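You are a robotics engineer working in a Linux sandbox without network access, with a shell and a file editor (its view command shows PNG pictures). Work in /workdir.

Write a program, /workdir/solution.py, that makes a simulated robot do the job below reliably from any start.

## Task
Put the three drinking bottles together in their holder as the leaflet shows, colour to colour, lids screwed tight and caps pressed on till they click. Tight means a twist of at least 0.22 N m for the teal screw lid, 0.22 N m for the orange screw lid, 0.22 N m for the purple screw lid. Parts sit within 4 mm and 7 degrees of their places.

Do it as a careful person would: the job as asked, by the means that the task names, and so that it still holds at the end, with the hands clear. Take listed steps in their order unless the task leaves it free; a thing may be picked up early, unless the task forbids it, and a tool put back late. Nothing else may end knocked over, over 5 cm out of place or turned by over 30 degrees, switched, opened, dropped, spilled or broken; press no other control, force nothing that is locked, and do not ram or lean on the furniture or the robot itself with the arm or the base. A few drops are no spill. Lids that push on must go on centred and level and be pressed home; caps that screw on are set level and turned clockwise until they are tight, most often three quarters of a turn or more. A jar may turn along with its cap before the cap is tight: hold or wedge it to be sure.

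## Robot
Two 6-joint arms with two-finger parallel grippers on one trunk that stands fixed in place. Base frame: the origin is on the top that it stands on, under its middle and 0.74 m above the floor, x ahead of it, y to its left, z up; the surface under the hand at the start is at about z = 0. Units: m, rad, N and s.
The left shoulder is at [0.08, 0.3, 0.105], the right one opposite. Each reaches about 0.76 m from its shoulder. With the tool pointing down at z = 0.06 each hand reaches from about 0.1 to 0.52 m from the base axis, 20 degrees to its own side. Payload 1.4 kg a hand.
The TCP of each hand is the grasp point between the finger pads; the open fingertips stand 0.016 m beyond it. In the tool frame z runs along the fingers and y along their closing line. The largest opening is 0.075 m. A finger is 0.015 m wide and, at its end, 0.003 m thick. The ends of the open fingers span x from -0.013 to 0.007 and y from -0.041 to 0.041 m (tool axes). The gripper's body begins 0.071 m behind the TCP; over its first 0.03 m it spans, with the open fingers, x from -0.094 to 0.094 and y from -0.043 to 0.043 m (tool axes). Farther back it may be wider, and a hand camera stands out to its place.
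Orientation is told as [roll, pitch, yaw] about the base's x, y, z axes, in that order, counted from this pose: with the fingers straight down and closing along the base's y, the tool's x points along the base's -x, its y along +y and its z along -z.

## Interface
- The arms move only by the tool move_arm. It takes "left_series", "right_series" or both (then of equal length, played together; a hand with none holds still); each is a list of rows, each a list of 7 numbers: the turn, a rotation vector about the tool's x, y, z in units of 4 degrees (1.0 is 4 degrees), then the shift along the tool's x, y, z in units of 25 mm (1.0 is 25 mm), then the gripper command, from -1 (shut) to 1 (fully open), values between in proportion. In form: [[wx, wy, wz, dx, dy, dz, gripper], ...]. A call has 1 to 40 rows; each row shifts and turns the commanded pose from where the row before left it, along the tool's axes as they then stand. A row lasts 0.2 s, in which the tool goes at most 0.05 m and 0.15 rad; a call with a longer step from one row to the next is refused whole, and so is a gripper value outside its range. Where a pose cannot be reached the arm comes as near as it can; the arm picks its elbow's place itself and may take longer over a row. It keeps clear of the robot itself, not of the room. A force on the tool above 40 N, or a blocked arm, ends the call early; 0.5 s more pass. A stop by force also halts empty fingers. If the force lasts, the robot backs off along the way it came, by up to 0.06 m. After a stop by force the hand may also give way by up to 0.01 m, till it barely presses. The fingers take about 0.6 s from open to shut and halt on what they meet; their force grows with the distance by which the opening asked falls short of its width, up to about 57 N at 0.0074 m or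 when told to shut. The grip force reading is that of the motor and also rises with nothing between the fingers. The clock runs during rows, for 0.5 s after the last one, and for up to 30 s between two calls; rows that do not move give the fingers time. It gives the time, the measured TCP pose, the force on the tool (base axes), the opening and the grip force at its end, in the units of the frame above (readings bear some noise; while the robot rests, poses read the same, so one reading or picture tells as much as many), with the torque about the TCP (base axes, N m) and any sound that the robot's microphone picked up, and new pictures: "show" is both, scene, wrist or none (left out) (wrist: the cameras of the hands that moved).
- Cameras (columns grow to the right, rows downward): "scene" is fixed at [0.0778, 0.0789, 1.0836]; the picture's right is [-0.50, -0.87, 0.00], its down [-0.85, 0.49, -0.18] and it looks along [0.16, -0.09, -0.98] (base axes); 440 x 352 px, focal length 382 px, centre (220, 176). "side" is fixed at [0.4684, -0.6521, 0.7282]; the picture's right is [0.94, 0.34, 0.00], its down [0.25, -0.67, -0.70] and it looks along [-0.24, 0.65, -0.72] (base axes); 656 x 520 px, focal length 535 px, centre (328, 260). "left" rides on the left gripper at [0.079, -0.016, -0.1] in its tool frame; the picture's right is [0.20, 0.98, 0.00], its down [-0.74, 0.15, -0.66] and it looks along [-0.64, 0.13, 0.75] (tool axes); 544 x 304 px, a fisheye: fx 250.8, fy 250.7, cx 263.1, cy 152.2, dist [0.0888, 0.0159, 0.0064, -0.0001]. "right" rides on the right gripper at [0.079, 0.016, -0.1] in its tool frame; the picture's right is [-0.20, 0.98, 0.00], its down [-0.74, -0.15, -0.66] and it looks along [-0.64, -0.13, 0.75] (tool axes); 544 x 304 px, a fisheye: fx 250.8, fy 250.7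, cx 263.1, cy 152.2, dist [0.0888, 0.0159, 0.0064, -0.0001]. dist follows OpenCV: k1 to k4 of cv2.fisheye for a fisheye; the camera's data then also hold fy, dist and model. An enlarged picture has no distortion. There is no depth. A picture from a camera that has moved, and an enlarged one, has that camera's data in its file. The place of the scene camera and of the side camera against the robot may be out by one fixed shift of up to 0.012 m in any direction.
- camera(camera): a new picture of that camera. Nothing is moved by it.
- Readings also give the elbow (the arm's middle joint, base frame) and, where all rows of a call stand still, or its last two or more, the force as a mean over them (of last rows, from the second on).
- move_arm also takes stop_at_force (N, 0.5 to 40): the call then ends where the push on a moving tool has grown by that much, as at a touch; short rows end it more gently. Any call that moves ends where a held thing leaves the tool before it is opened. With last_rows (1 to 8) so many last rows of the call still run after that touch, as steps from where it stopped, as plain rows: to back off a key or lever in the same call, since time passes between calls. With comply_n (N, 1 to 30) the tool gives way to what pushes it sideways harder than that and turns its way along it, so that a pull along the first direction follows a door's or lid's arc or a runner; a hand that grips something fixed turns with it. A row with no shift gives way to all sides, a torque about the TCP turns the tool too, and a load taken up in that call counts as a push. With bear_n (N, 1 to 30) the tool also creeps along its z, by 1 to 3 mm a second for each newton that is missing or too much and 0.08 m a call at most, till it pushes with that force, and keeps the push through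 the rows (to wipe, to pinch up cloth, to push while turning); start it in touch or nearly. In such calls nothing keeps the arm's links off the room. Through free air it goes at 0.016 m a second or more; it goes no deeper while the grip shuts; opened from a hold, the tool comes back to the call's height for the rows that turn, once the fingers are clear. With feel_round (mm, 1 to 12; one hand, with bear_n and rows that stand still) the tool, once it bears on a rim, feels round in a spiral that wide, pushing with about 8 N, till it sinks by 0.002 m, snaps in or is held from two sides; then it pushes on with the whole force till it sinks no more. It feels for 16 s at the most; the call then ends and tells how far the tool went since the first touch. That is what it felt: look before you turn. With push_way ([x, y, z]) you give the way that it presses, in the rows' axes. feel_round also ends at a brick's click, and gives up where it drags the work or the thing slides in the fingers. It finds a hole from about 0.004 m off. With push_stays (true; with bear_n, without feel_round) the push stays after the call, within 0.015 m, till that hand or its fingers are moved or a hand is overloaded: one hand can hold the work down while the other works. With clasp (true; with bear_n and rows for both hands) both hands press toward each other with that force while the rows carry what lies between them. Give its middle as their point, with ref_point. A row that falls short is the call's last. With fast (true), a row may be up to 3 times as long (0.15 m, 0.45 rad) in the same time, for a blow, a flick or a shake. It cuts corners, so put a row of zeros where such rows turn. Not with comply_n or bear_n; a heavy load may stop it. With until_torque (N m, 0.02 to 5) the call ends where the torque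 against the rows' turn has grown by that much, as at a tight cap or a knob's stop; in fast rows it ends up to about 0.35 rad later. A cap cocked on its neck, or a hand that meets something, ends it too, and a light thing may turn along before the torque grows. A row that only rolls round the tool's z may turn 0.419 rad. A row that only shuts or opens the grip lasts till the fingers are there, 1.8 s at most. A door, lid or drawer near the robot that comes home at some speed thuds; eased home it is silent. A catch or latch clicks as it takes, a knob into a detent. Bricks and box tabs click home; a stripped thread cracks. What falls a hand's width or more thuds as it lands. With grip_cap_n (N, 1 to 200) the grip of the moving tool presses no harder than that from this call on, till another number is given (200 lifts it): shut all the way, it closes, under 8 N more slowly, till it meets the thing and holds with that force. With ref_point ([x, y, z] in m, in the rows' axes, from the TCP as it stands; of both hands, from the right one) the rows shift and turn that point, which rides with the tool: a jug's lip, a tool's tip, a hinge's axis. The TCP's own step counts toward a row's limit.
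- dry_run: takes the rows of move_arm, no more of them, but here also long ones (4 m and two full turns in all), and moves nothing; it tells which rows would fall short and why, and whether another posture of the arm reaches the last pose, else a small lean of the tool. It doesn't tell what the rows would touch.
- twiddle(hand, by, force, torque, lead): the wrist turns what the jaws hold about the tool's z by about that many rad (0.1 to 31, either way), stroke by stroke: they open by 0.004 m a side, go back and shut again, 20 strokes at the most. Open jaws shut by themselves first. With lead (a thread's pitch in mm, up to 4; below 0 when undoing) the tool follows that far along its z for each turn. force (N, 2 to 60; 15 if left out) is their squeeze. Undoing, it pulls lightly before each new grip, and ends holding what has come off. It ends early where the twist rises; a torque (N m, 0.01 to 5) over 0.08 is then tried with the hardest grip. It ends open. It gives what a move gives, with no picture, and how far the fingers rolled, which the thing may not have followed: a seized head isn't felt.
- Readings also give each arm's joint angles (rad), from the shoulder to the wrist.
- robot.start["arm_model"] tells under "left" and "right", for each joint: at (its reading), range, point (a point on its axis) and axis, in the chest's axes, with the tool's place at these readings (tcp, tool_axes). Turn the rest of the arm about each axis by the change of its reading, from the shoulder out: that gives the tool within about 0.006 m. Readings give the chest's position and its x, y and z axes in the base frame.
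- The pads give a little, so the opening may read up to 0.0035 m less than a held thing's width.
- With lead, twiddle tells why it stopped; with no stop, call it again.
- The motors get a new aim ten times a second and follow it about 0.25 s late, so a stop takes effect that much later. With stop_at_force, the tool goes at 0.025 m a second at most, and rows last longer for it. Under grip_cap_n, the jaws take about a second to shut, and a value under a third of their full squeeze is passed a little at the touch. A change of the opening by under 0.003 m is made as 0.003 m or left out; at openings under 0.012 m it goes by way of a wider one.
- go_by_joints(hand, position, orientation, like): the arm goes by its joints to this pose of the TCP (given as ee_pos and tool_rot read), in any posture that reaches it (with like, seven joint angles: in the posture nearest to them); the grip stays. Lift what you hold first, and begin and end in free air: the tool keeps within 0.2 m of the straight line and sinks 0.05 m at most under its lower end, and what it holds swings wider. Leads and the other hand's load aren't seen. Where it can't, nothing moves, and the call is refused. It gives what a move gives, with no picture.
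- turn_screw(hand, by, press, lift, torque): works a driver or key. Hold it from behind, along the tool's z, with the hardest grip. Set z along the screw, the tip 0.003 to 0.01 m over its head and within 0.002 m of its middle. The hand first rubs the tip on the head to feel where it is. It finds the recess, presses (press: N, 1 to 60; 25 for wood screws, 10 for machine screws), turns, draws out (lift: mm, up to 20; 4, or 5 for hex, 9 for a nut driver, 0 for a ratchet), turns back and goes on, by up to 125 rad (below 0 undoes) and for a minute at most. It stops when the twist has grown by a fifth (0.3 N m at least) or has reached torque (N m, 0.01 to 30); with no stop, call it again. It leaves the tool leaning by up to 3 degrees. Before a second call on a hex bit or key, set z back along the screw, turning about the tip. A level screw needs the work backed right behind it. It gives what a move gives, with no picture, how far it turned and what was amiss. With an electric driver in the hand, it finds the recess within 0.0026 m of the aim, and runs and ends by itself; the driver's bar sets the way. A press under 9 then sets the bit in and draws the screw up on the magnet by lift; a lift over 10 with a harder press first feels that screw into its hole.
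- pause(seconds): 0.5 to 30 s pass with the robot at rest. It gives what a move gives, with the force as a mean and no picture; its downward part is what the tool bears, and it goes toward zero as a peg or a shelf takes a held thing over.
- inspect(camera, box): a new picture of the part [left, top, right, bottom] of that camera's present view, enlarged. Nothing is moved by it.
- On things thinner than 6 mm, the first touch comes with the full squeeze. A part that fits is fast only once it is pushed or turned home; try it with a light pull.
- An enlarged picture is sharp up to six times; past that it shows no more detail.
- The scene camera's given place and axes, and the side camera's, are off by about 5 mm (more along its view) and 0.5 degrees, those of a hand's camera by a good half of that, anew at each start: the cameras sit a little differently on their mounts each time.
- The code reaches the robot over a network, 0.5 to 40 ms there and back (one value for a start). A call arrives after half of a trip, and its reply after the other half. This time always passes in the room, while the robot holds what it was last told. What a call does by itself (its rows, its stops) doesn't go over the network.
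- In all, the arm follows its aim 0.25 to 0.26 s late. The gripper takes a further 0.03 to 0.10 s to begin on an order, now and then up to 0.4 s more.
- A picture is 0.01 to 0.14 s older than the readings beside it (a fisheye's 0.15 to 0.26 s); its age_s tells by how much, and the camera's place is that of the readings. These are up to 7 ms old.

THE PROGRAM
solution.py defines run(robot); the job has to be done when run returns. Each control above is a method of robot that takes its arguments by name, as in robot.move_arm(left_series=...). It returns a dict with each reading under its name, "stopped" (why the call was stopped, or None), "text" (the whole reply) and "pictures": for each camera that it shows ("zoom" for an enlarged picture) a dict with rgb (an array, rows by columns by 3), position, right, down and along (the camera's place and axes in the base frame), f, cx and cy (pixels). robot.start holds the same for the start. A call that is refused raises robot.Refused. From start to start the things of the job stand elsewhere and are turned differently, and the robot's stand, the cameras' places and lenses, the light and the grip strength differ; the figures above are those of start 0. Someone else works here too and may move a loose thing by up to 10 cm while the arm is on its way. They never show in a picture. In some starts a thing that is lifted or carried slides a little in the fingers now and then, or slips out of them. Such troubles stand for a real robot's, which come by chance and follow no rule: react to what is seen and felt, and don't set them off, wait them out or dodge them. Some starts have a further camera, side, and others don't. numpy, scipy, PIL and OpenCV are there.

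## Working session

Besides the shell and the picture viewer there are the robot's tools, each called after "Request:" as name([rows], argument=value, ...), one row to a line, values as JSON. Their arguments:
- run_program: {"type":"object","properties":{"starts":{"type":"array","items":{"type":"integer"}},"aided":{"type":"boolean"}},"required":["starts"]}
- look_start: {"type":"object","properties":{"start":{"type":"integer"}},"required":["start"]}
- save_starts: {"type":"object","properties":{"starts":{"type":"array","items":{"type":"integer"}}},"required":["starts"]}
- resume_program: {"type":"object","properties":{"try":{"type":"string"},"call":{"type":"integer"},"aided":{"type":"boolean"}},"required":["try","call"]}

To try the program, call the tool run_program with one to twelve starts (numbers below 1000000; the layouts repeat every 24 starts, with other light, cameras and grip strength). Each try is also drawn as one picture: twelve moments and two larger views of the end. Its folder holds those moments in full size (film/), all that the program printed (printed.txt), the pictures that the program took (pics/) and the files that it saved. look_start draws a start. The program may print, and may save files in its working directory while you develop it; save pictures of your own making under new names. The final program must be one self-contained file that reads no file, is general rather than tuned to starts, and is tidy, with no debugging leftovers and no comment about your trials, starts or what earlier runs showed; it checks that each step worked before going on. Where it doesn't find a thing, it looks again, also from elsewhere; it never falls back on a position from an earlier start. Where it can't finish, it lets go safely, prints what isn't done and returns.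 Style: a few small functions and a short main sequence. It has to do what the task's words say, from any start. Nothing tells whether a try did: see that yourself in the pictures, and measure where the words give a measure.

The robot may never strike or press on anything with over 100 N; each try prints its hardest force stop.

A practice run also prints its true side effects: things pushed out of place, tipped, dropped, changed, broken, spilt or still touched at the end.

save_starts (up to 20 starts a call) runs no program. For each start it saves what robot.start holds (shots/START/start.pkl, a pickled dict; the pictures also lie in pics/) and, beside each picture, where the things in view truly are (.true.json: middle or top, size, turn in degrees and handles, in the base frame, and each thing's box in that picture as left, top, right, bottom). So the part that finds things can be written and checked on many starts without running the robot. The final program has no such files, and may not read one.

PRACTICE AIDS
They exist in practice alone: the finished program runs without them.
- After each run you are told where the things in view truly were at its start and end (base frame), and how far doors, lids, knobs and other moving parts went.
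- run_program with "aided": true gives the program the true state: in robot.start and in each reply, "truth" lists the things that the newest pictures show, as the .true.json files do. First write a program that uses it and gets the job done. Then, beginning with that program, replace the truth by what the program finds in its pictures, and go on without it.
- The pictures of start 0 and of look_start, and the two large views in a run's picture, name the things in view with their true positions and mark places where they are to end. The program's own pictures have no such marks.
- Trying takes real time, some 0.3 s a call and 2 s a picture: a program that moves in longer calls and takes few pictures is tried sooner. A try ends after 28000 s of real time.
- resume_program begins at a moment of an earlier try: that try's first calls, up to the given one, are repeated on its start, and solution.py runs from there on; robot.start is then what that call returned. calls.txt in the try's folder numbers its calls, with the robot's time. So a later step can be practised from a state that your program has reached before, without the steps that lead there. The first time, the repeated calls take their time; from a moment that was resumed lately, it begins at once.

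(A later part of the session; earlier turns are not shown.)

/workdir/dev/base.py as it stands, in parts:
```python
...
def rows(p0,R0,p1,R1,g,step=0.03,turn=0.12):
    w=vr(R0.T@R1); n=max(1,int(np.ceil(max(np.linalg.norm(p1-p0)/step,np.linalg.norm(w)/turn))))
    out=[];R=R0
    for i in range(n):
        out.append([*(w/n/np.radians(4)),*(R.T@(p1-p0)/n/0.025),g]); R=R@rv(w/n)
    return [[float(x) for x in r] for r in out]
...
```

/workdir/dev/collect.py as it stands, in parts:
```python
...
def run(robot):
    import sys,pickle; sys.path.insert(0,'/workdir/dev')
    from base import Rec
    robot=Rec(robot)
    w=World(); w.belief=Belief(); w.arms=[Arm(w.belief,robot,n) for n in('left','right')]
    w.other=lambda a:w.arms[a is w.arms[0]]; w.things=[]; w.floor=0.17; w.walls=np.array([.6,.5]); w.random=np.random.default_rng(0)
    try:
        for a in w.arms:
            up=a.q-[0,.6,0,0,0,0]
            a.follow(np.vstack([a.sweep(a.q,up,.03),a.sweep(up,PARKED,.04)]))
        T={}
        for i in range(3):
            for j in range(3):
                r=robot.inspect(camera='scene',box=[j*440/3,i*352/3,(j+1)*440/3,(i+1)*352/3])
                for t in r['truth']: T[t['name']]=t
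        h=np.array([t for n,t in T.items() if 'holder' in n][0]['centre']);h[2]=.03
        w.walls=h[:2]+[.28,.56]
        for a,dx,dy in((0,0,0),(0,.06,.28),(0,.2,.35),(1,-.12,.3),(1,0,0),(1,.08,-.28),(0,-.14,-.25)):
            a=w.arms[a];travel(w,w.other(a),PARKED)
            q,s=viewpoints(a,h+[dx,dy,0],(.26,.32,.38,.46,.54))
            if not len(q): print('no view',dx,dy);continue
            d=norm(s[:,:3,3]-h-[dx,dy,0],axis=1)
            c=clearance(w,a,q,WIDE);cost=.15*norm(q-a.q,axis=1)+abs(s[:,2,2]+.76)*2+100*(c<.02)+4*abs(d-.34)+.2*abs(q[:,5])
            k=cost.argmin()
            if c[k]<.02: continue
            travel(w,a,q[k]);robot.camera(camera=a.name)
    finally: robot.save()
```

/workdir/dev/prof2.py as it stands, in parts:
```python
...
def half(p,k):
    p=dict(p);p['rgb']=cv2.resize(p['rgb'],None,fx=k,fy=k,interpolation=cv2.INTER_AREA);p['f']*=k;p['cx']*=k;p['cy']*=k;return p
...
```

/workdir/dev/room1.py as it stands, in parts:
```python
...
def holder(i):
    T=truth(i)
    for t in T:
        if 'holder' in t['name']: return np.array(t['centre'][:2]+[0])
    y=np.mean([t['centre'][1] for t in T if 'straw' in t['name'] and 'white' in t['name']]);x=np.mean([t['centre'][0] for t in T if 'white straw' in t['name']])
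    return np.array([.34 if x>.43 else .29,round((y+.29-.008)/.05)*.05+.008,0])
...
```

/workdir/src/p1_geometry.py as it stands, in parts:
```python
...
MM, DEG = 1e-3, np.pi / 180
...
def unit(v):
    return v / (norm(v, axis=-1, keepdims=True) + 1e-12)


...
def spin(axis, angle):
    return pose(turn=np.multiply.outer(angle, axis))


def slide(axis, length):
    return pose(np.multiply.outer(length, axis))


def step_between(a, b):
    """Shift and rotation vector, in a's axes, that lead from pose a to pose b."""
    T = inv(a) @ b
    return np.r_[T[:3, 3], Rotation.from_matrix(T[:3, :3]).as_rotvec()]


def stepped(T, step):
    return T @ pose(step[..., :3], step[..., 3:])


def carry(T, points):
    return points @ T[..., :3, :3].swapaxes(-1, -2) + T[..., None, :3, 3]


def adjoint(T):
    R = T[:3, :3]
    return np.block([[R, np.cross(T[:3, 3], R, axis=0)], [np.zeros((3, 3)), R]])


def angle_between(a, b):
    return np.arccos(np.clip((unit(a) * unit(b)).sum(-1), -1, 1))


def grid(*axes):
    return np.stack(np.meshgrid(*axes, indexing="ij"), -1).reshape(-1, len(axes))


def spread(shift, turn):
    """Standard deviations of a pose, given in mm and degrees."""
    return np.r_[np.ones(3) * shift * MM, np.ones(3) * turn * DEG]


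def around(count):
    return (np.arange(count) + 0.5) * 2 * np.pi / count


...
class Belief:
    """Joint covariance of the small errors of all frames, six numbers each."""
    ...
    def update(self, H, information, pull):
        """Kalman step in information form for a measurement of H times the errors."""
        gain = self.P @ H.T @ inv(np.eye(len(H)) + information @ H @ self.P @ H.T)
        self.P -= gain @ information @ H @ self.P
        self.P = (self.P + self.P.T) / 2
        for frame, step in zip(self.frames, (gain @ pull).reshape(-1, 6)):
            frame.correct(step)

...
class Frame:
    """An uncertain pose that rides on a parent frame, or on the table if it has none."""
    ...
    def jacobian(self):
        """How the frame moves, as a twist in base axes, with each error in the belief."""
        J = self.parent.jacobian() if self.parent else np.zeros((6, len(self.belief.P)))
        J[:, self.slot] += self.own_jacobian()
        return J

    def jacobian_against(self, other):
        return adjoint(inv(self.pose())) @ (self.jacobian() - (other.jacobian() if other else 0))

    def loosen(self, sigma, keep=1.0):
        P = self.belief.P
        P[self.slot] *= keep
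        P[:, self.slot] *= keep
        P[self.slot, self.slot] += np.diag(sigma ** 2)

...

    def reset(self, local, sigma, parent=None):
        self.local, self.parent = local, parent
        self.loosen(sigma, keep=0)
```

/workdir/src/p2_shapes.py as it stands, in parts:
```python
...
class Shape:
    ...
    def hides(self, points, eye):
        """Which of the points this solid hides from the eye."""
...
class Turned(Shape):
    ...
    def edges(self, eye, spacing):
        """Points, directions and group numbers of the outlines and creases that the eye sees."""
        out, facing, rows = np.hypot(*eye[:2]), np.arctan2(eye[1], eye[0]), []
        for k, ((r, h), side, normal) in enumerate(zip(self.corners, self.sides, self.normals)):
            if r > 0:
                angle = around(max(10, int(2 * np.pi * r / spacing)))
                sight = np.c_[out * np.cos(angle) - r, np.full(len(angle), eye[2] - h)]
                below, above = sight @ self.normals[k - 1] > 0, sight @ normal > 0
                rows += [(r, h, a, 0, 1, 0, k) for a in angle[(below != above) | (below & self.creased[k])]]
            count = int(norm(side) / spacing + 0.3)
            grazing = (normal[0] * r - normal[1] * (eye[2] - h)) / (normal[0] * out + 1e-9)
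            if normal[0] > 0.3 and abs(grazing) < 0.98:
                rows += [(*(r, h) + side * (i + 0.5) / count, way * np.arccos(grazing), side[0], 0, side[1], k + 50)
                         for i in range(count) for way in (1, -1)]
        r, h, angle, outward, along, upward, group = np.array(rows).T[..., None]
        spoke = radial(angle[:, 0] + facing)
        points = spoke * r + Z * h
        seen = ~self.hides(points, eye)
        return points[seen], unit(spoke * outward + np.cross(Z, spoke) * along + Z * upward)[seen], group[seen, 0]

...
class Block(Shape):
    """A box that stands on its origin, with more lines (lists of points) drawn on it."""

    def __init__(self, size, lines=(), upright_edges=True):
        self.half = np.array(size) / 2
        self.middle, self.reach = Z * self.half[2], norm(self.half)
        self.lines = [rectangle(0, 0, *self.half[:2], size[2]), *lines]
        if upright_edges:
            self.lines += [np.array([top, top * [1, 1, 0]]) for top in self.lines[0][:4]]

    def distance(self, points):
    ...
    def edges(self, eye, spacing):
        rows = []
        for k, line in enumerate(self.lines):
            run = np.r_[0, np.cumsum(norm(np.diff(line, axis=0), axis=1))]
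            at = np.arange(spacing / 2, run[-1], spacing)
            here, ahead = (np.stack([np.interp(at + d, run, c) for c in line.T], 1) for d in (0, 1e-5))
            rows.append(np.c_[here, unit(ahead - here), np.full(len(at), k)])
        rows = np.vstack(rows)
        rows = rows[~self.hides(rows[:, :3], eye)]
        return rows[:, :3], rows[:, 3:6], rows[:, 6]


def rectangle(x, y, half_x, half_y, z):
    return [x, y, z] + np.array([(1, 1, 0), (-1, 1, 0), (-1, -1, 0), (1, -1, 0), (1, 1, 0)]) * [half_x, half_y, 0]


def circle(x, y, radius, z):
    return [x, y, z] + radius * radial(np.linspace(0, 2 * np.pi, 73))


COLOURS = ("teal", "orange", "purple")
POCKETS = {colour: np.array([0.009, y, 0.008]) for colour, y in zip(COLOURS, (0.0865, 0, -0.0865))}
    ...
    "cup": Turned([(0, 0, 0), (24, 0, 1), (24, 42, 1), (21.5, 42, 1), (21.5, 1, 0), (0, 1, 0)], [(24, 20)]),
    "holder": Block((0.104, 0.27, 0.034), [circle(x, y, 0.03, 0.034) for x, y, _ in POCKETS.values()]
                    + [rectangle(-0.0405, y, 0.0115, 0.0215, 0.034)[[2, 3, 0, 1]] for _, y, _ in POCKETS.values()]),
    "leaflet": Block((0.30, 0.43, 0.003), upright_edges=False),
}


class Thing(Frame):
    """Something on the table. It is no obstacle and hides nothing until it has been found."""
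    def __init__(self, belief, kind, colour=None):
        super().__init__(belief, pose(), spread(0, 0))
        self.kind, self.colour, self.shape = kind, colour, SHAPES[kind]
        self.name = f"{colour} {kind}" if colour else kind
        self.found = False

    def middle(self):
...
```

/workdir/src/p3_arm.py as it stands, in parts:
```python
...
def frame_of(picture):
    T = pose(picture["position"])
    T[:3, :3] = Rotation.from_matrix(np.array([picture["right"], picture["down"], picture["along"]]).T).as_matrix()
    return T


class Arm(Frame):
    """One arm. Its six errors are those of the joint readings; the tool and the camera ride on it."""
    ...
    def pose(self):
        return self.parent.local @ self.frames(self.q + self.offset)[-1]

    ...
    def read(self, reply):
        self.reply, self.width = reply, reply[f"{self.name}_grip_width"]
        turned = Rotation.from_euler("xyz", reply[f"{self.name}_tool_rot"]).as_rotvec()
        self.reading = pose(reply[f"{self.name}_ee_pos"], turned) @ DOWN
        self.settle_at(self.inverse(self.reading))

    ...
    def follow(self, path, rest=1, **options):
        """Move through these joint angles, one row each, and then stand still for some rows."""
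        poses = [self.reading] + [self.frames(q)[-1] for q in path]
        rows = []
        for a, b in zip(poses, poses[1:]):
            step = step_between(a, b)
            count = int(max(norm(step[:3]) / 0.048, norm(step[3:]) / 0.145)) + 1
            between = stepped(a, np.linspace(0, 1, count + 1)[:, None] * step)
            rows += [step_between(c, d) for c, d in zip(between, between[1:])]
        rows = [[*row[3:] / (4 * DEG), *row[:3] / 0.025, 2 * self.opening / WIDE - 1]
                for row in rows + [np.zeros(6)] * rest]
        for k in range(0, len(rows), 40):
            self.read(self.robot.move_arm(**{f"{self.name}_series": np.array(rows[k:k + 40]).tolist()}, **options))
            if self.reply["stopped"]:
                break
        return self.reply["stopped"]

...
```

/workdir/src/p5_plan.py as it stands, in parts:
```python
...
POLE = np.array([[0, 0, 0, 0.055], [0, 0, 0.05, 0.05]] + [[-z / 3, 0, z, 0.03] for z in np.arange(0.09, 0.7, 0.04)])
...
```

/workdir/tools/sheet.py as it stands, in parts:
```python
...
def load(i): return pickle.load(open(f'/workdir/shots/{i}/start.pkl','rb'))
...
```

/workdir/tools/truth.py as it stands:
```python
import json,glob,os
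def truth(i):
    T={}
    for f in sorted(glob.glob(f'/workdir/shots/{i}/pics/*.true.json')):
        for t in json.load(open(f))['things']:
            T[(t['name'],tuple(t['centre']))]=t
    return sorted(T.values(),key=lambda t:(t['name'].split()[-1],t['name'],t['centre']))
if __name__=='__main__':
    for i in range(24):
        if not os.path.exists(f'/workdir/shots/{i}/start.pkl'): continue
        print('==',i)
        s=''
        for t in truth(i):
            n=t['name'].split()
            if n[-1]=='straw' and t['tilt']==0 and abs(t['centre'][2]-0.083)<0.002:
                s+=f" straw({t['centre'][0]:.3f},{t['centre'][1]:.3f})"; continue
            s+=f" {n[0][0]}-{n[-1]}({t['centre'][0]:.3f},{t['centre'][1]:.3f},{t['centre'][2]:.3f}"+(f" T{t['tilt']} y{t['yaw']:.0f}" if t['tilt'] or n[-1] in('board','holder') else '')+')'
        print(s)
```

```bash
cd /workdir/src && python - <<'E'
s=open('p2_shapes.py').read()
s=s.replace("""way * np.arccos(grazing), side[0], 0, side[1], k + 50)
                         for i in range(count) for way in (1, -1)]""","""way * np.arccos(grazing), way * side[0], 0,
                          way * side[1], k + 50) for i in range(count) for way in (1, -1)]""")
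s=s.replace('''    def __init__(self, size, lines=(), upright_edges=True):
        self.half = np.array(size) / 2
        self.middle, self.reach = Z * self.half[2], norm(self.half)
        self.lines = [rectangle(0, 0, *self.half[:2], size[2]), *lines]
        if upright_edges:
            self.lines += [np.array([top, top * [1, 1, 0]]) for top in self.lines[0][:4]]
''','''    def __init__(self, size, lines, marked):
        self.half, self.marked = np.array(size) / 2, marked
        self.middle, self.reach = Z * self.half[2], norm(self.half)
        top = rectangle(0, 0, *self.half[:2], size[2])
        self.lines = [top, *lines] + [np.array([corner, corner * [1, 1, 0]]) for corner in top[:4]]
''')
s=s.replace('''        return rows[:, :3], rows[:, 3:6], rows[:, 6]
''','''        return rows[:, :3], rows[:, 3:6], rows[:, 6]

    def marks(self, eye):
        return self.marked
''')
a=s.index('    "holder": Block(');b=s.index('}\n',a)
s=s[:a]+'''    "holder": Block((0.104, 0.27, 0.034), [circle(x, y, 0.03, 0.034) for x, y, _ in POCKETS.values()]
                    + [rectangle(-0.0405, y, 0.0115, 0.0215, 0.034)[[3, 0, 1]] for _, y, _ in POCKETS.values()],
                    grid((-0.04, 0, 0.042), (-0.125, -0.043, 0.043, 0.125), [0.034])),
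    "leaflet": Block((0.303, 0.427, 0.002), [grid((-0.144, 0.119), [y], [0.002]) for y in (-0.1025, 0, 0.1025)]
                     + [grid([-0.0125], (-0.205, 0.205), [0.002])],
                     grid((-0.13, -0.03, 0.05), np.linspace(-0.2, 0.2, 5), [0.002])),
'''+s[b:]
s=s.replace('''        self.found = False
''','''        self.paint = colour or {"holder": "wood", "cup": "dark"}.get(kind, "white")
        self.found = False
''')
open('p2_shapes.py','w').write(s)
E
cat > p4_vision.py <<'E'

# ---------------------------------------------------------------------------------------------- seeing

PAINTS = {"teal": ((160, 0.25, 0.04), (200, 1, 9)), "orange": ((5, 0.5, 0.06), (31, 1, 9)),
          "purple": ((250, 0.22, 0.04), (300, 1, 9)), "wood": ((20, 0.18, 0.2), (45, 0.6, 9)),
          "white": ((0, 0, 0.42), (360, 0.25, 9)), "dark": ((0, 0, 0), (360, 0.6, 0.42))}


def contrast(a, b):
    """Product of two colour differences, in which hue counts more than brightness."""
    grey_a, grey_b = a.mean(-1), b.mean(-1)
    return 3 * (a * b).sum(-1) - 8 * grey_a * grey_b


class View:
    """A picture, the camera frame that took it, and the arms as they stood."""

    def __init__(self, world, picture, camera, offset):
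        self.world, self.camera, self.offset = world, camera, offset
        self.rgb, self.lens = picture["rgb"], picture.get("dist")
        self.focal = np.array([picture["f"], picture.get("fy", picture["f"])])
        self.centre = np.array([picture["cx"], picture["cy"]]) - 0.5
        self.size = np.array(self.rgb.shape[1::-1])
        self.image = cv2.GaussianBlur(self.rgb.astype(np.float32), (0, 0), 0.7)
        self.refresh()

    def refresh(self):
        self.pose = self.camera.pose() @ self.offset
        self.eye, self.inverse = self.pose[:3, 3], inv(self.pose)
        balls = np.vstack([np.c_[arm.balls(arm.q, arm.width)] for arm in self.world.arms] + [POLE])
        self.balls = balls[norm(balls[:, :3] - self.eye, axis=1) > 0.055]

    def pixels(self, points):
        ahead = carry(self.inverse, points)
        if self.lens is None:
            return ahead[..., :2] / np.maximum(ahead[..., 2:], MM) * self.focal + self.centre
        off = angle_between(ahead, Z)[..., None]
        return unit(ahead[..., :2]) * off * np.polyval([*self.lens[::-1], 1], off ** 2) * self.focal + self.centre

    def pixel_size(self, point):
        return norm(point - self.eye) / self.focal[0]

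    def shows(self, points, but=None):
        """Which points lie in the picture with nothing known in front of them."""
        pixels = self.pixels(points)
        seen = np.all((pixels > 3) & (pixels < self.size - 4), axis=1)
        seen[seen] = in_sight(self.world, self.eye, points[seen], self.balls, but)
        return seen

    def outline(self, thing, T, spacing):
        """The thing's edges at pose T: their points, pixels, normals and groups, and which of them show."""
        points, directions, groups = thing.shape.edges(carry(inv(T), self.eye[None])[0], spacing)
        pixels = self.pixels(carry(T, points))
        along = unit(self.pixels(carry(T, points + directions * 1e-4)) - pixels)
        return points, pixels, along[:, ::-1] * [1, -1], groups, self.shows(carry(T, points), thing)

    def sample(self, layer, pixels):
        at = pixels.astype(np.float32).reshape(len(pixels), -1, 2)
        values = cv2.remap(layer, at[..., 0], at[..., 1], cv2.INTER_LINEAR, borderMode=cv2.BORDER_REPLICATE)
        return values.reshape(pixels.shape[:-1] + layer.shape[2:])

    @functools.cached_property
    def paints(self):
        _, saturation, value = cv2.split(cv2.cvtColor(self.image[::4, ::4].copy(), cv2.COLOR_RGB2HSV))
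        pale = saturation <= max(0.4, np.percentile(saturation, 20))
        white = np.median(self.image[::4, ::4][pale & (value >= np.percentile(value[pale], 75))], 0)
        hsv = cv2.cvtColor(self.image / (white + 1), cv2.COLOR_RGB2HSV)
        return {name: cv2.inRange(hsv, *limits) for name, limits in PAINTS.items()}

    @functools.cached_property
    def grain(self):
        """Edge strength, and its direction as cosine and sine of the doubled angle."""
        dx, dy = (cv2.Sobel(self.image, -1, *order) / (4 * self.image.mean(-1, keepdims=True) + 100)
                  for order in ((1, 0), (0, 1)))
        xx, xy, yy = contrast(dx, dx), contrast(dx, dy), contrast(dy, dy)
        return np.dstack([xx + yy, xx - yy, 2 * xy]) / (xx + yy + 0.012)[..., None]

    def nearest_edges(self, pixels, normals, sigma):
        """For each pixel, how far along its normal the likeliest edge lies, and how clear that is."""
        offsets = np.arange(-int(2 * sigma) - 2, int(2 * sigma) + 2.1, 0.5)
        line = pixels[:, None] + normals[:, None] * offsets[:, None]
        colours = sum(self.sample(self.image, line + k * normals[:, None, ::-1] * [1, -1]) for k in (-1, 0, 1)) / 3
        change, offsets = colours[:, 4:] - colours[:, :-4], offsets[2:-2]
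        slope = np.sqrt(np.maximum(contrast(change, change), 1e-6))
        relative = slope / ((colours[:, 4:] + colours[:, :-4]).mean(-1) / 2 + 25)
        clear = relative ** 2 / (relative ** 2 + 0.07 ** 2) * np.sqrt(slope / slope.max(1, keepdims=True))
        before, here, after = slope[:, :-2], slope[:, 1:-1], slope[:, 2:]
        clear, offsets = clear[:, 1:-1] * (here >= before) * (here > after), offsets[1:-1]
        best = np.arange(len(pixels)), (clear * np.exp(-0.5 * (offsets / sigma) ** 2)).argmax(1)
        vertex = 0.25 * (before - after)[best] / np.minimum((before + after - 2 * here)[best], -1e-6)
        return offsets[best[1]] + np.clip(vertex, -0.5, 0.5), clear[best]


def in_sight(world, eye, points, balls, but=None):
    """Which points neither the arms nor a known thing hide from the eye."""
    way, centres = unit(points - eye), balls[:, :3] - eye
    along = way @ centres.T
    passes = (centres ** 2).sum(1) - along ** 2 < (balls[:, 3] + 1.5 * MM) ** 2
    seen = ~(passes & (along > 0) & (along < norm(points - eye, axis=1)[:, None])).any(1)
    for thing in world.things:
        if thing.found and thing is not but and seen.any():
            T = inv(thing.pose())
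            seen[seen] = ~thing.shape.hides(carry(T, points[seen]), carry(T, eye[None])[0])
    return seen


class Fit:
    """A thing's outline fitted to a picture, starting near a pose whose covariance is given."""

    def __init__(self, view, thing, start, covariance, step):
        self.thing, self.quality, self.share, self.step = thing, 0, 0, step
        size = view.pixel_size(carry(start, thing.shape.middle[None])[0])
        finest = max(1, 0.3 * MM / size)
        prior = inv(covariance + np.diag(spread(0.2, 0.2) ** 2))
        for sigma in finest * np.array([4, 3, 2.2, 1.6, 1.2, 1, 1]):
            self.pose = stepped(start, self.step)
            spacing = max(3 * size, thing.shape.reach / 60, MM)
            points, pixels, normals, groups, seen = view.outline(thing, self.pose, spacing)
            self.share = seen.mean()
            if seen.sum() < 20:
                return
            points, pixels, normals, groups = points[seen], pixels[seen], normals[seen], groups[seen]
            moved = view.pixels(carry(self.pose, points + 1e-5 * np.eye(3)[:, None])) - pixels
            J = (moved * normals).sum(-1).T * 1e5
            J = np.c_[J, np.cross(points, J)]
            gaps, clear = view.nearest_edges(pixels, normals, sigma)
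            gaps, members = gaps + J @ self.step, groups[:, None] == np.unique(groups)
            for k in range(4):
                weights = clear / (1 + ((gaps - J @ self.step) / (sigma * (0.7 if k else 2))) ** 2) ** 2
                weights /= (0.7 * sigma) ** 2
                shared = (J * weights[:, None]).T @ members
                bias = shared / (weights @ members + (0.3 * finest) ** -2)
                self.information = (J * weights[:, None]).T @ J - bias @ shared.T
                self.pull = J.T @ (weights * gaps) - bias @ ((weights * gaps) @ members)
                self.step = solve(self.information + prior, self.pull)
        self.pose, self.surprise = stepped(start, self.step), np.sqrt(self.step @ prior @ self.step)
        self.edges = np.mean(clear * np.exp(-0.5 * ((gaps - J @ self.step) / finest) ** 2))
        marks = carry(self.pose, thing.shape.marks(carry(inv(self.pose), view.eye[None])[0]))
        marks = view.pixels(marks[view.shows(marks, thing)])
        self.painted = view.sample(view.paints[thing.paint], marks).mean() / 255 if len(marks) > 3 else 0.7
        self.quality = self.edges * min(1, 0.2 + self.painted)


def slide_over(view, thing, start, covariance, layers):
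    """Slide the thing's outline over the picture; the best score and the step that gives it."""
    middle = thing.shape.middle
    size = view.pixel_size(carry(start, middle[None])[0])
    _, pixels, normals, _, seen = view.outline(thing, start, max(3 * size, thing.shape.reach / 14))
    if seen.sum() < 10:
        return 0, np.zeros(6)
    centre, *nudged = view.pixels(carry(stepped(start, np.vstack([np.zeros(6), 1e-5 * np.eye(6)])), middle[None]))
    H = (np.vstack(nudged) - centre).T * 1e5
    scatter = H @ covariance @ H.T + 4 * np.eye(2)
    stride = max(1, int(0.8 * MM / size))
    span = np.minimum(3 * np.sqrt(np.diag(scatter)) / stride, 90).astype(int)
    marks = carry(start, thing.shape.marks(carry(inv(start), view.eye[None])[0]))
    marks = view.pixels(marks[view.shows(marks, thing)])
    x, y = normals[seen].T / np.sqrt(seen.sum() + 0.3 * (~seen).sum())
    probes = [*zip(pixels[seen], np.c_[x * x - y * y, 2 * x * y, 0 * x])]
    probes += [(mark, Z * 0.3 / len(marks)) for mark in marks]
    layer = layers(stride)
    score = sum(cv2.getRectSubPix(layer, tuple(2 * span + 1), tuple((at + 0.5) / stride - 0.5)) @ weights
                for at, weights in probes)
    shifts = grid(*(np.arange(-n, n + 1) * stride for n in span))
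    score = score.T.ravel() - 0.004 * (shifts @ inv(scatter) * shifts).sum(1)
    return score.max(), covariance @ H.T @ solve(scatter, shifts[score.argmax()])


def best_fits(view, thing, starts, covariance, count, unexplained=1):
    """Fits of the thing from those starting poses that match the picture best."""
    @functools.cache
    def layers(stride):
        layer = np.dstack([view.grain[..., 1:], view.paints[thing.paint] / np.float32(255)]) * unexplained
        layer = cv2.resize(layer, None, fx=1 / stride, fy=1 / stride, interpolation=cv2.INTER_AREA)
        return cv2.GaussianBlur(layer * np.float32([stride ** 0.5, stride ** 0.5, 1]), (0, 0), 1.2)

    slid = [(*slide_over(view, thing, start, covariance, layers), start) for start in starts]
    slid.sort(key=lambda entry: -entry[0])
    return [Fit(view, thing, start, covariance, step) for score, step, start in slid[:count] if score > 0]


def track(view, thing):
    """Fit a known thing and let the belief learn from it. False if it is not there, None if out of sight."""
    H = thing.jacobian_against(view.camera)
    covariance, start = H @ view.world.belief.P @ H.T, thing.pose()
    _, _, _, _, seen = view.outline(thing, start, thing.shape.reach / 10)
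    if seen.mean() < 0.15:
        return None
    leans = [covariance[k] / np.sqrt(covariance[k, k]) for k in (3, 4) if covariance[k, k] > (3 * DEG) ** 2]
    steps = [np.zeros(6)] + [lean * size for lean in leans for size in (-2, -1, 1, 2)]
    fits = best_fits(view, thing, stepped(start, np.array(steps)), covariance, 2)
    fit = max(fits, key=lambda f: f.quality, default=None)
    thing.fit = fit
    if not fit or fit.quality < 0.3 or fit.surprise > 6:
        return False if seen.mean() > 0.4 else None
    soften = inv(np.eye(6) + fit.information @ np.diag(spread(0.15, 0.25) ** 2))
    lead = step_between(start, fit.pose) - fit.step
    view.world.belief.update(H, soften @ fit.information, soften @ (fit.pull + fit.information @ lead))
    view.refresh()
    return True


def resting_poses(thing, spot, upset):
    """Poses in which the thing may rest round a spot; upset ones lie on their side or stand on their head."""
    shape = thing.shape
    if thing.kind == "holder":
        return pose([*spot, 0]) @ spin(Z, np.arange(-30, 31, 3) * DEG)
    if thing.kind == "leaflet":
        return pose([*spot, 0.133]) @ spin(Z, np.arange(-9, 10, 3) * DEG) @ spin(Y, -59.5 * DEG)
    leans = [(0, 0)]
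    if thing.kind in ("lid", "cap"):
        leans += [(turn, 18 * DEG) for turn in around(6)]
    if upset and thing.kind != "cup":
        leans += [(turn, np.pi / 2) for turn in around(48 if thing.kind == "straw" else 24)] + [(0, np.pi)]
    turn, lean = np.array(leans).T
    height = 4 * MM + np.abs(np.cos(lean)) * shape.height / 2 + np.sin(lean) * shape.radius
    return pose([*spot, 0]) @ slide(Z, height) @ spin(Z, turn) @ spin(Y, lean) @ pose(-shape.middle)


def unexplained_part(view):
    """A mask of the pixels that neither the arms nor a known thing cover."""
    mask = np.ones(view.size[::-1], np.uint8)
    for thing in view.world.things:
        if thing.found and thing.kind != "cup":
            pixels = view.outline(thing, thing.pose(), thing.shape.reach / 10)[1]
            hull = cv2.convexHull(np.clip(pixels, -3000, 3000).astype(np.int32))
            cv2.polylines(cv2.fillConvexPoly(mask, hull, 0), [hull], True, 0, 5)
    return mask[..., None].astype(np.float32)


def likely_spots(view, thing, unexplained, count):
    """Places on the table where unexplained edges and the thing's colour come together."""
    low, high = view.world.table
    xs, ys = (np.arange(a, b, 5 * MM) for a, b in zip(low, high))
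    cells = grid(xs, ys, [resting_poses(thing, (0, 0), False)[0][2, 3] + thing.shape.middle[2]])
    paint = cv2.dilate(view.paints[thing.paint], np.ones((5, 5), np.uint8)) / np.float32(255)
    busy = cv2.GaussianBlur(paint * (view.grain[..., 0] + 0.3 * bool(thing.colour)) * unexplained[..., 0], (0, 0), 2)
    heat = view.sample(busy, view.pixels(cells).reshape(len(xs), -1, 2)).ravel()
    heat[heat > 0.05] *= view.shows(cells[heat > 0.05])
    width = min(thing.shape.reach, 1.5 * getattr(thing.shape, "radius", 1) + 0.005) / 0.01
    heat = cv2.GaussianBlur(heat.reshape(len(xs), -1), (0, 0), width, borderType=cv2.BORDER_CONSTANT)
    peaks = np.flatnonzero((heat == cv2.dilate(heat, np.ones((7, 7), np.uint8))) & (heat > 0.03))
    return cells[peaks[np.argsort(-heat.ravel()[peaks])][:count], :2]


def candidates(view, thing, upset):
    """Fits of a missing thing at all likely spots of a picture."""
    unexplained, fits = unexplained_part(view), []
    wander = 0.007 + thing.shape.reach / 10
    for spot in likely_spots(view, thing, unexplained, 4 if thing.colour or isinstance(thing.shape, Block) else 14):
        starts = resting_poses(thing, spot, upset)
        for lean in np.unique(np.round(starts[:, 2, 2], 1)):
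            pass
        fits += resting_fits(view, thing, starts, wander, unexplained)
    return fits

E
```

```text
(no output)
```

```bash
cd /workdir/src && python - <<'E'
s=open('p4_vision.py').read()
a=s.index('def candidates(')
s=s[:a]+'''def resting_covariance(thing, T):
    """How far a thing at rest may be from one of its resting poses, in its own axes."""
    wander = 7 + thing.shape.reach * 100
    sigma = {"holder": spread([wander, wander, 0.3], [0.2, 0.2, 3]),
             "leaflet": spread([wander, wander, 3], [0.5, 1, 3])}.get(thing.kind, spread([wander, wander, 4], 6))
    A = adjoint(inv(T) @ pose(carry(T, thing.shape.middle[None])[0]))
    return A * sigma ** 2 @ A.T


def search(view, things, upset=False):
    """Look for missing things in a picture; where several would fit one place, the best fit takes it."""
    unexplained, fits = unexplained_part(view), []
    for thing in {thing.name: thing for thing in things if not thing.found}.values():
        for spot in likely_spots(view, thing, unexplained, 14 if thing.kind in ("basket", "straw", "cup") else 4):
            starts = [(T, resting_covariance(thing, T) + view.own_covariance(T))
                      for T in resting_poses(thing, spot, upset)]
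            fits += best_fits(view, thing, starts, 2, unexplained)
    view.fits = fits
    for fit in sorted(fits, key=lambda f: -f.quality):
        thing = next((t for t in things if t.name == fit.thing.name and not t.found), None)
        if thing and fit.quality > 0.4 and fit.share > 0.4 and fit.surprise < 5 and has_room(view.world, fit):
            thing.reset(fit.start, resting_covariance(thing, fit.start))
            learn(view, thing, fit)
            thing.found = True


def has_room(world, fit):
    """Whether the fitted thing keeps out of the known ones; a basket may stand in a cup."""
    middle = carry(fit.pose, fit.thing.shape.middle[None])
    return all(norm(middle - other.middle()) > 0.7 * (other.shape.radius + fit.thing.shape.radius)
               for other in world.things if other.found and {other.kind, fit.thing.kind} != {"basket", "cup"})

'''
s=s.replace('''def best_fits(view, thing, starts, covariance, count, unexplained=1):
    """Fits of the thing from those starting poses that match the picture best."""''','''def best_fits(view, thing, starts, count, unexplained=1):
    """Fits of the thing from those starts (poses with their covariances) that match the picture best."""''')
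s=s.replace('''    slid = [(*slide_over(view, thing, start, covariance, layers), start) for start in starts]
    slid.sort(key=lambda entry: -entry[0])
    return [Fit(view, thing, start, covariance, step) for score, step, start in slid[:count] if score > 0]
''','''    slid = sorted(((*slide_over(view, thing, *start, layers), start) for start in starts), key=lambda s: -s[0])
    return [Fit(view, thing, *start, step) for score, step, start in slid[:count] if score > 0.1]


def learn(view, thing, fit):
    soften = inv(np.eye(6) + fit.information @ np.diag(spread(0.15, 0.25) ** 2))
    pull = fit.pull + fit.information @ (step_between(thing.pose(), fit.pose) - fit.step)
    view.world.belief.update(thing.jacobian_against(view.camera), soften @ fit.information, soften @ pull)
    thing.fit = fit
    view.refresh()
''')
a=s.index('    steps = [np.zeros(6)] + [lean');b=s.index('def resting_poses')
s=s[:a]+'''    steps = [np.zeros(6)] + [lean * size for lean in leans for size in (-2, -1, 1, 2)]
    fits = best_fits(view, thing, [(stepped(start, step), covariance) for step in steps], 2)
    thing.fit = fit = max(fits, key=lambda f: f.quality, default=None)
    if not fit or fit.quality < 0.3 or fit.surprise > 6:
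        return False if seen.mean() > 0.4 else None
    learn(view, thing, fit)
    return True


'''+s[b:]
s=s.replace("self.thing, self.quality, self.share, self.step = thing, 0, 0, step","self.thing, self.start, self.step, self.quality = thing, start, step, 0")
s=s.replace('''        self.balls = balls[norm(balls[:, :3] - self.eye, axis=1) > 0.055]
''','''        self.balls = balls[norm(balls[:, :3] - self.eye, axis=1) > 0.055]
        self.doubt = self.camera.jacobian() @ self.world.belief.P @ self.camera.jacobian().T

    def own_covariance(self, T):
        """The camera's share in the doubt about where a thing at pose T will show."""
        return adjoint(inv(T)) @ self.doubt @ adjoint(inv(T)).T
''')
s=s.replace('''min(thing.shape.reach, 1.5 * getattr(thing.shape, "radius", 1) + 0.005) / 0.01''','''min(thing.shape.reach, 1.5 * thing.shape.radius + 0.005) / 0.01''')
open('p4_vision.py','w').write(s)
s=open('p2_shapes.py').read()
s=s.replace("self.middle, self.reach = Z * self.half[2], norm(self.half)","self.middle, self.reach, self.radius = Z * self.half[2], norm(self.half), self.half[0]")
open('p2_shapes.py','w').write(s)
s=open('p1_geometry.py').read()
s=s.replace('''    def reset(self, local, sigma, parent=None):
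        self.local, self.parent = local, parent
        self.loosen(sigma, keep=0)
''','''    def reset(self, local, covariance, parent=None):
        self.local, self.parent = local, parent
        self.loosen(np.zeros(6), keep=0)
        self.belief.P[self.slot, self.slot] = covariance
''')
open('p1_geometry.py','w').write(s)
E
cat > p6_world.py <<'E'

# ---------------------------------------------------------------------------------------------- the world

class World:
    """The robot and all that is known of the table."""

    def __init__(self, robot):
        self.robot, self.belief, self.random = robot, Belief(), np.random.default_rng(0)
        self.arms = [Arm(self.belief, robot, name) for name in ("left", "right")]
        self.scene = Frame(self.belief, frame_of(robot.start["pictures"]["scene"]), spread(8, 0.5))
        self.holder, self.leaflet = Thing(self.belief, "holder"), Thing(self.belief, "leaflet")
        self.parts = {kind: [Thing(self.belief, kind, None if kind in ("basket", "straw", "cup") else colour)
                             for colour in COLOURS] for kind in ("bottle", "basket", "lid", "straw", "cap", "cup")}
        self.things = [self.holder, self.leaflet, *itertools.chain(*self.parts.values())]
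        self.table = np.array([[-0.04, -0.7], [0.72, 0.85]])
        self.floor, self.walls = 0.17, np.array([0.5, 0.5])

    def other(self, arm):
        return self.arms[arm is self.arms[0]]

    def overview(self):
        """The scene camera's picture, put together from nine enlarged ones."""
        first = self.robot.start["pictures"]["scene"]
        height, width = first["rgb"].shape[:2]
        tiles = [[self.robot.inspect(camera="scene", box=[j * width / 3, i * height / 3, (j + 1) * width / 3,
                                                          (i + 1) * height / 3])["pictures"]["zoom"]["rgb"]
                  for j in range(3)] for i in range(3)]
        rgb = np.vstack([np.hstack([cv2.resize(tile, (width, height)) for tile in row]) for row in tiles])
        return View(self, {"rgb": rgb, **{k: 3 * first[k] for k in ("f", "cx", "cy")}}, self.scene, pose())

    def view_from(self, arm, points=None):
        """A picture from a hand's camera, enlarged round these points if any are given."""
        if points is None:
            picture = self.robot.camera(camera=arm.name)["pictures"][arm.name]
        else:
            whole = View(self, self.robot.start["pictures"][arm.name], arm.camera, pose())
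            pixels = np.clip(whole.pixels(points), 0, whole.size)
            middle, half = (pixels.max(0) + pixels.min(0)) / 2, np.clip(np.ptp(pixels, axis=0).max() / 2 + 15, 50, 150)
            middle = np.clip(middle, half, whole.size - half)
            box = np.r_[middle - half, middle + half].tolist()
            picture = self.robot.inspect(camera=arm.name, box=box)["pictures"]["zoom"]
        return View(self, picture, arm.camera, inv(arm.reading @ arm.mount) @ frame_of(picture))

    def take_in(self, view, upset=False):
        """Follow the known things in a picture and search it for the missing ones."""
        for thing in sorted((t for t in self.things if t.found), key=lambda t: t.paint in ("white", "dark")):
            track(view, thing)
        search(view, [self.leaflet])
        search(view, [self.holder])
        if self.holder.found:
            x, y, _ = self.holder.middle()
            self.table = np.array([[-0.04, y - 0.57], [x + 0.38, y + 0.6]])
            self.walls = np.array([x + (0.39 if self.leaflet.found else 0.2), y + 0.6])
        for paint in (*COLOURS, "white", "dark"):
            search(view, [thing for thing in self.things if thing.paint == paint], upset)

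E
cd ..; cat > dev/t_find.py <<'E'
import sys,pickle,time,glob;sys.path[:0]=['/workdir/dev','/workdir/tools']
import numpy as np,cv2
np.set_printoptions(precision=3,suppress=True,linewidth=200)
exec(''.join(open(f).read() for f in sorted(glob.glob('/workdir/src/p[1-6]*.py'))))
from truth import truth
from dbg import *
class Replay:
    def __init__(s,L): s.L=L;s.start=L[0][2];s.i=0
    def nxt(s,**k): s.i+=1;return s.L[s.i][2]
    inspect=camera=nxt
for run in sys.argv[1:]:
    L=pickle.load(open(f'/workdir/runs/{run}/log.pkl','rb'));R=Replay(L);w=World(R);T=truth(int(run.split('start')[1])%24);n=0
    while R.i+1<len(L):
        name,k,r,_=L[R.i+1]
        if name=='move_arm':
            R.i+=1
            for a in w.arms:a.read(r)
            continue
        t0=time.time()
        v=w.overview() if name=='inspect' else w.view_from(w.arms[k['camera']=='right'])
        for t in w.things:t.fit=None
        w.take_in(v,upset=True);print(run,n,k.get('camera'),'%.1fs'%(time.time()-t0),report(w,T))
        cv2.imwrite(f'/workdir/view/f_{run}_{n}.png',overlay(v,1 if name=='inspect' else 2));n+=1
E
cat > dev/dbg.py <<'E'
import numpy as np,cv2
def short(t): return (t.colour[0] if t.colour else '')+{'bottle':'B','basket':'K','lid':'L','straw':'S','cap':'C','cup':'U','holder':'H','leaflet':'F'}[t.kind]
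def nearest(t,T):
    c=[np.array(x['centre']) for x in T if x['name'].split()[-1]==t.kind and (not t.colour or x['name'].startswith(t.colour))]
    return min(((t.middle()-x)*1000 for x in c),key=np.linalg.norm) if c else None
def report(w,T):
    s=''
    for t in w.things:
        f=getattr(t,'fit',None)
        if not t.found: s+=f' {short(t)}:--';continue
        e=nearest(t,T)
        if f or e is not None and np.linalg.norm(e)>15: s+=f' {short(t)}:'+(f'{f.quality*100:.0f}' if f else '')+('' if e is None else f'/{np.linalg.norm(e):.0f}')
    return s
def overlay(v,sc=1,things=None):
    im=cv2.resize(v.rgb[:,:,::-1],None,fx=sc,fy=sc,interpolation=cv2.INTER_CUBIC)
    for t in things or v.world.things:
        if not t.found: continue
        P,u,n,g,seen=v.outline(t,t.pose(),max(.001,5/sc*v.pixel_size(t.middle())))
        for p in u[seen]: cv2.circle(im,tuple(((p+.5)*sc*16-8).astype(int)),13,(0,0,255) if t.colour!='orange' else (255,0,0),-1,cv2.LINE_AA,4)
        if seen.any(): cv2.putText(im,short(t),tuple((u[seen].min(0)*sc).astype(int)),0,.45,(0,255,255),1)
    return im
E
export OMP_NUM_THREADS=1 OPENBLAS_NUM_THREADS=1; python dev/t_find.py 009_start11 009_start21
```

```text
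009_start11 0 scene 16.7s  H:86 F:65 tB:73/28 oB:70/25 pB:63/27 K:70/28 K:69/35 K:63/113 tL:76/23 oL:73/22 pL:74/23 S:73/25 S:70/24 S:66/24 tC:71/24 oC:72/27 pC:68/27 U:71 U:55 U:50
009_start21 0 scene 16.1s  H:90 F:49 tB:81/31 oB:86/32 pB:79/33 K:70/30 K:64/28 K:57/26 tL:75/24 oL:69/24 pL:70/21 S:67/28 S:65/27 S:64/21 tC:47/679 oC:82/25 pC:83/22 U:67 U:66 U:57
```

```bash
cd /workdir; python - <<'E'
import cv2,numpy as np
a=cv2.imread('view/f_009_start11_0.png')[150:1000,150:900];b=cv2.imread('view/f_009_start21_0.png')[150:1000,80:1200]
cv2.imwrite('view/a.png',np.hstack([a,b]))
E
```

```text
(no output)
```

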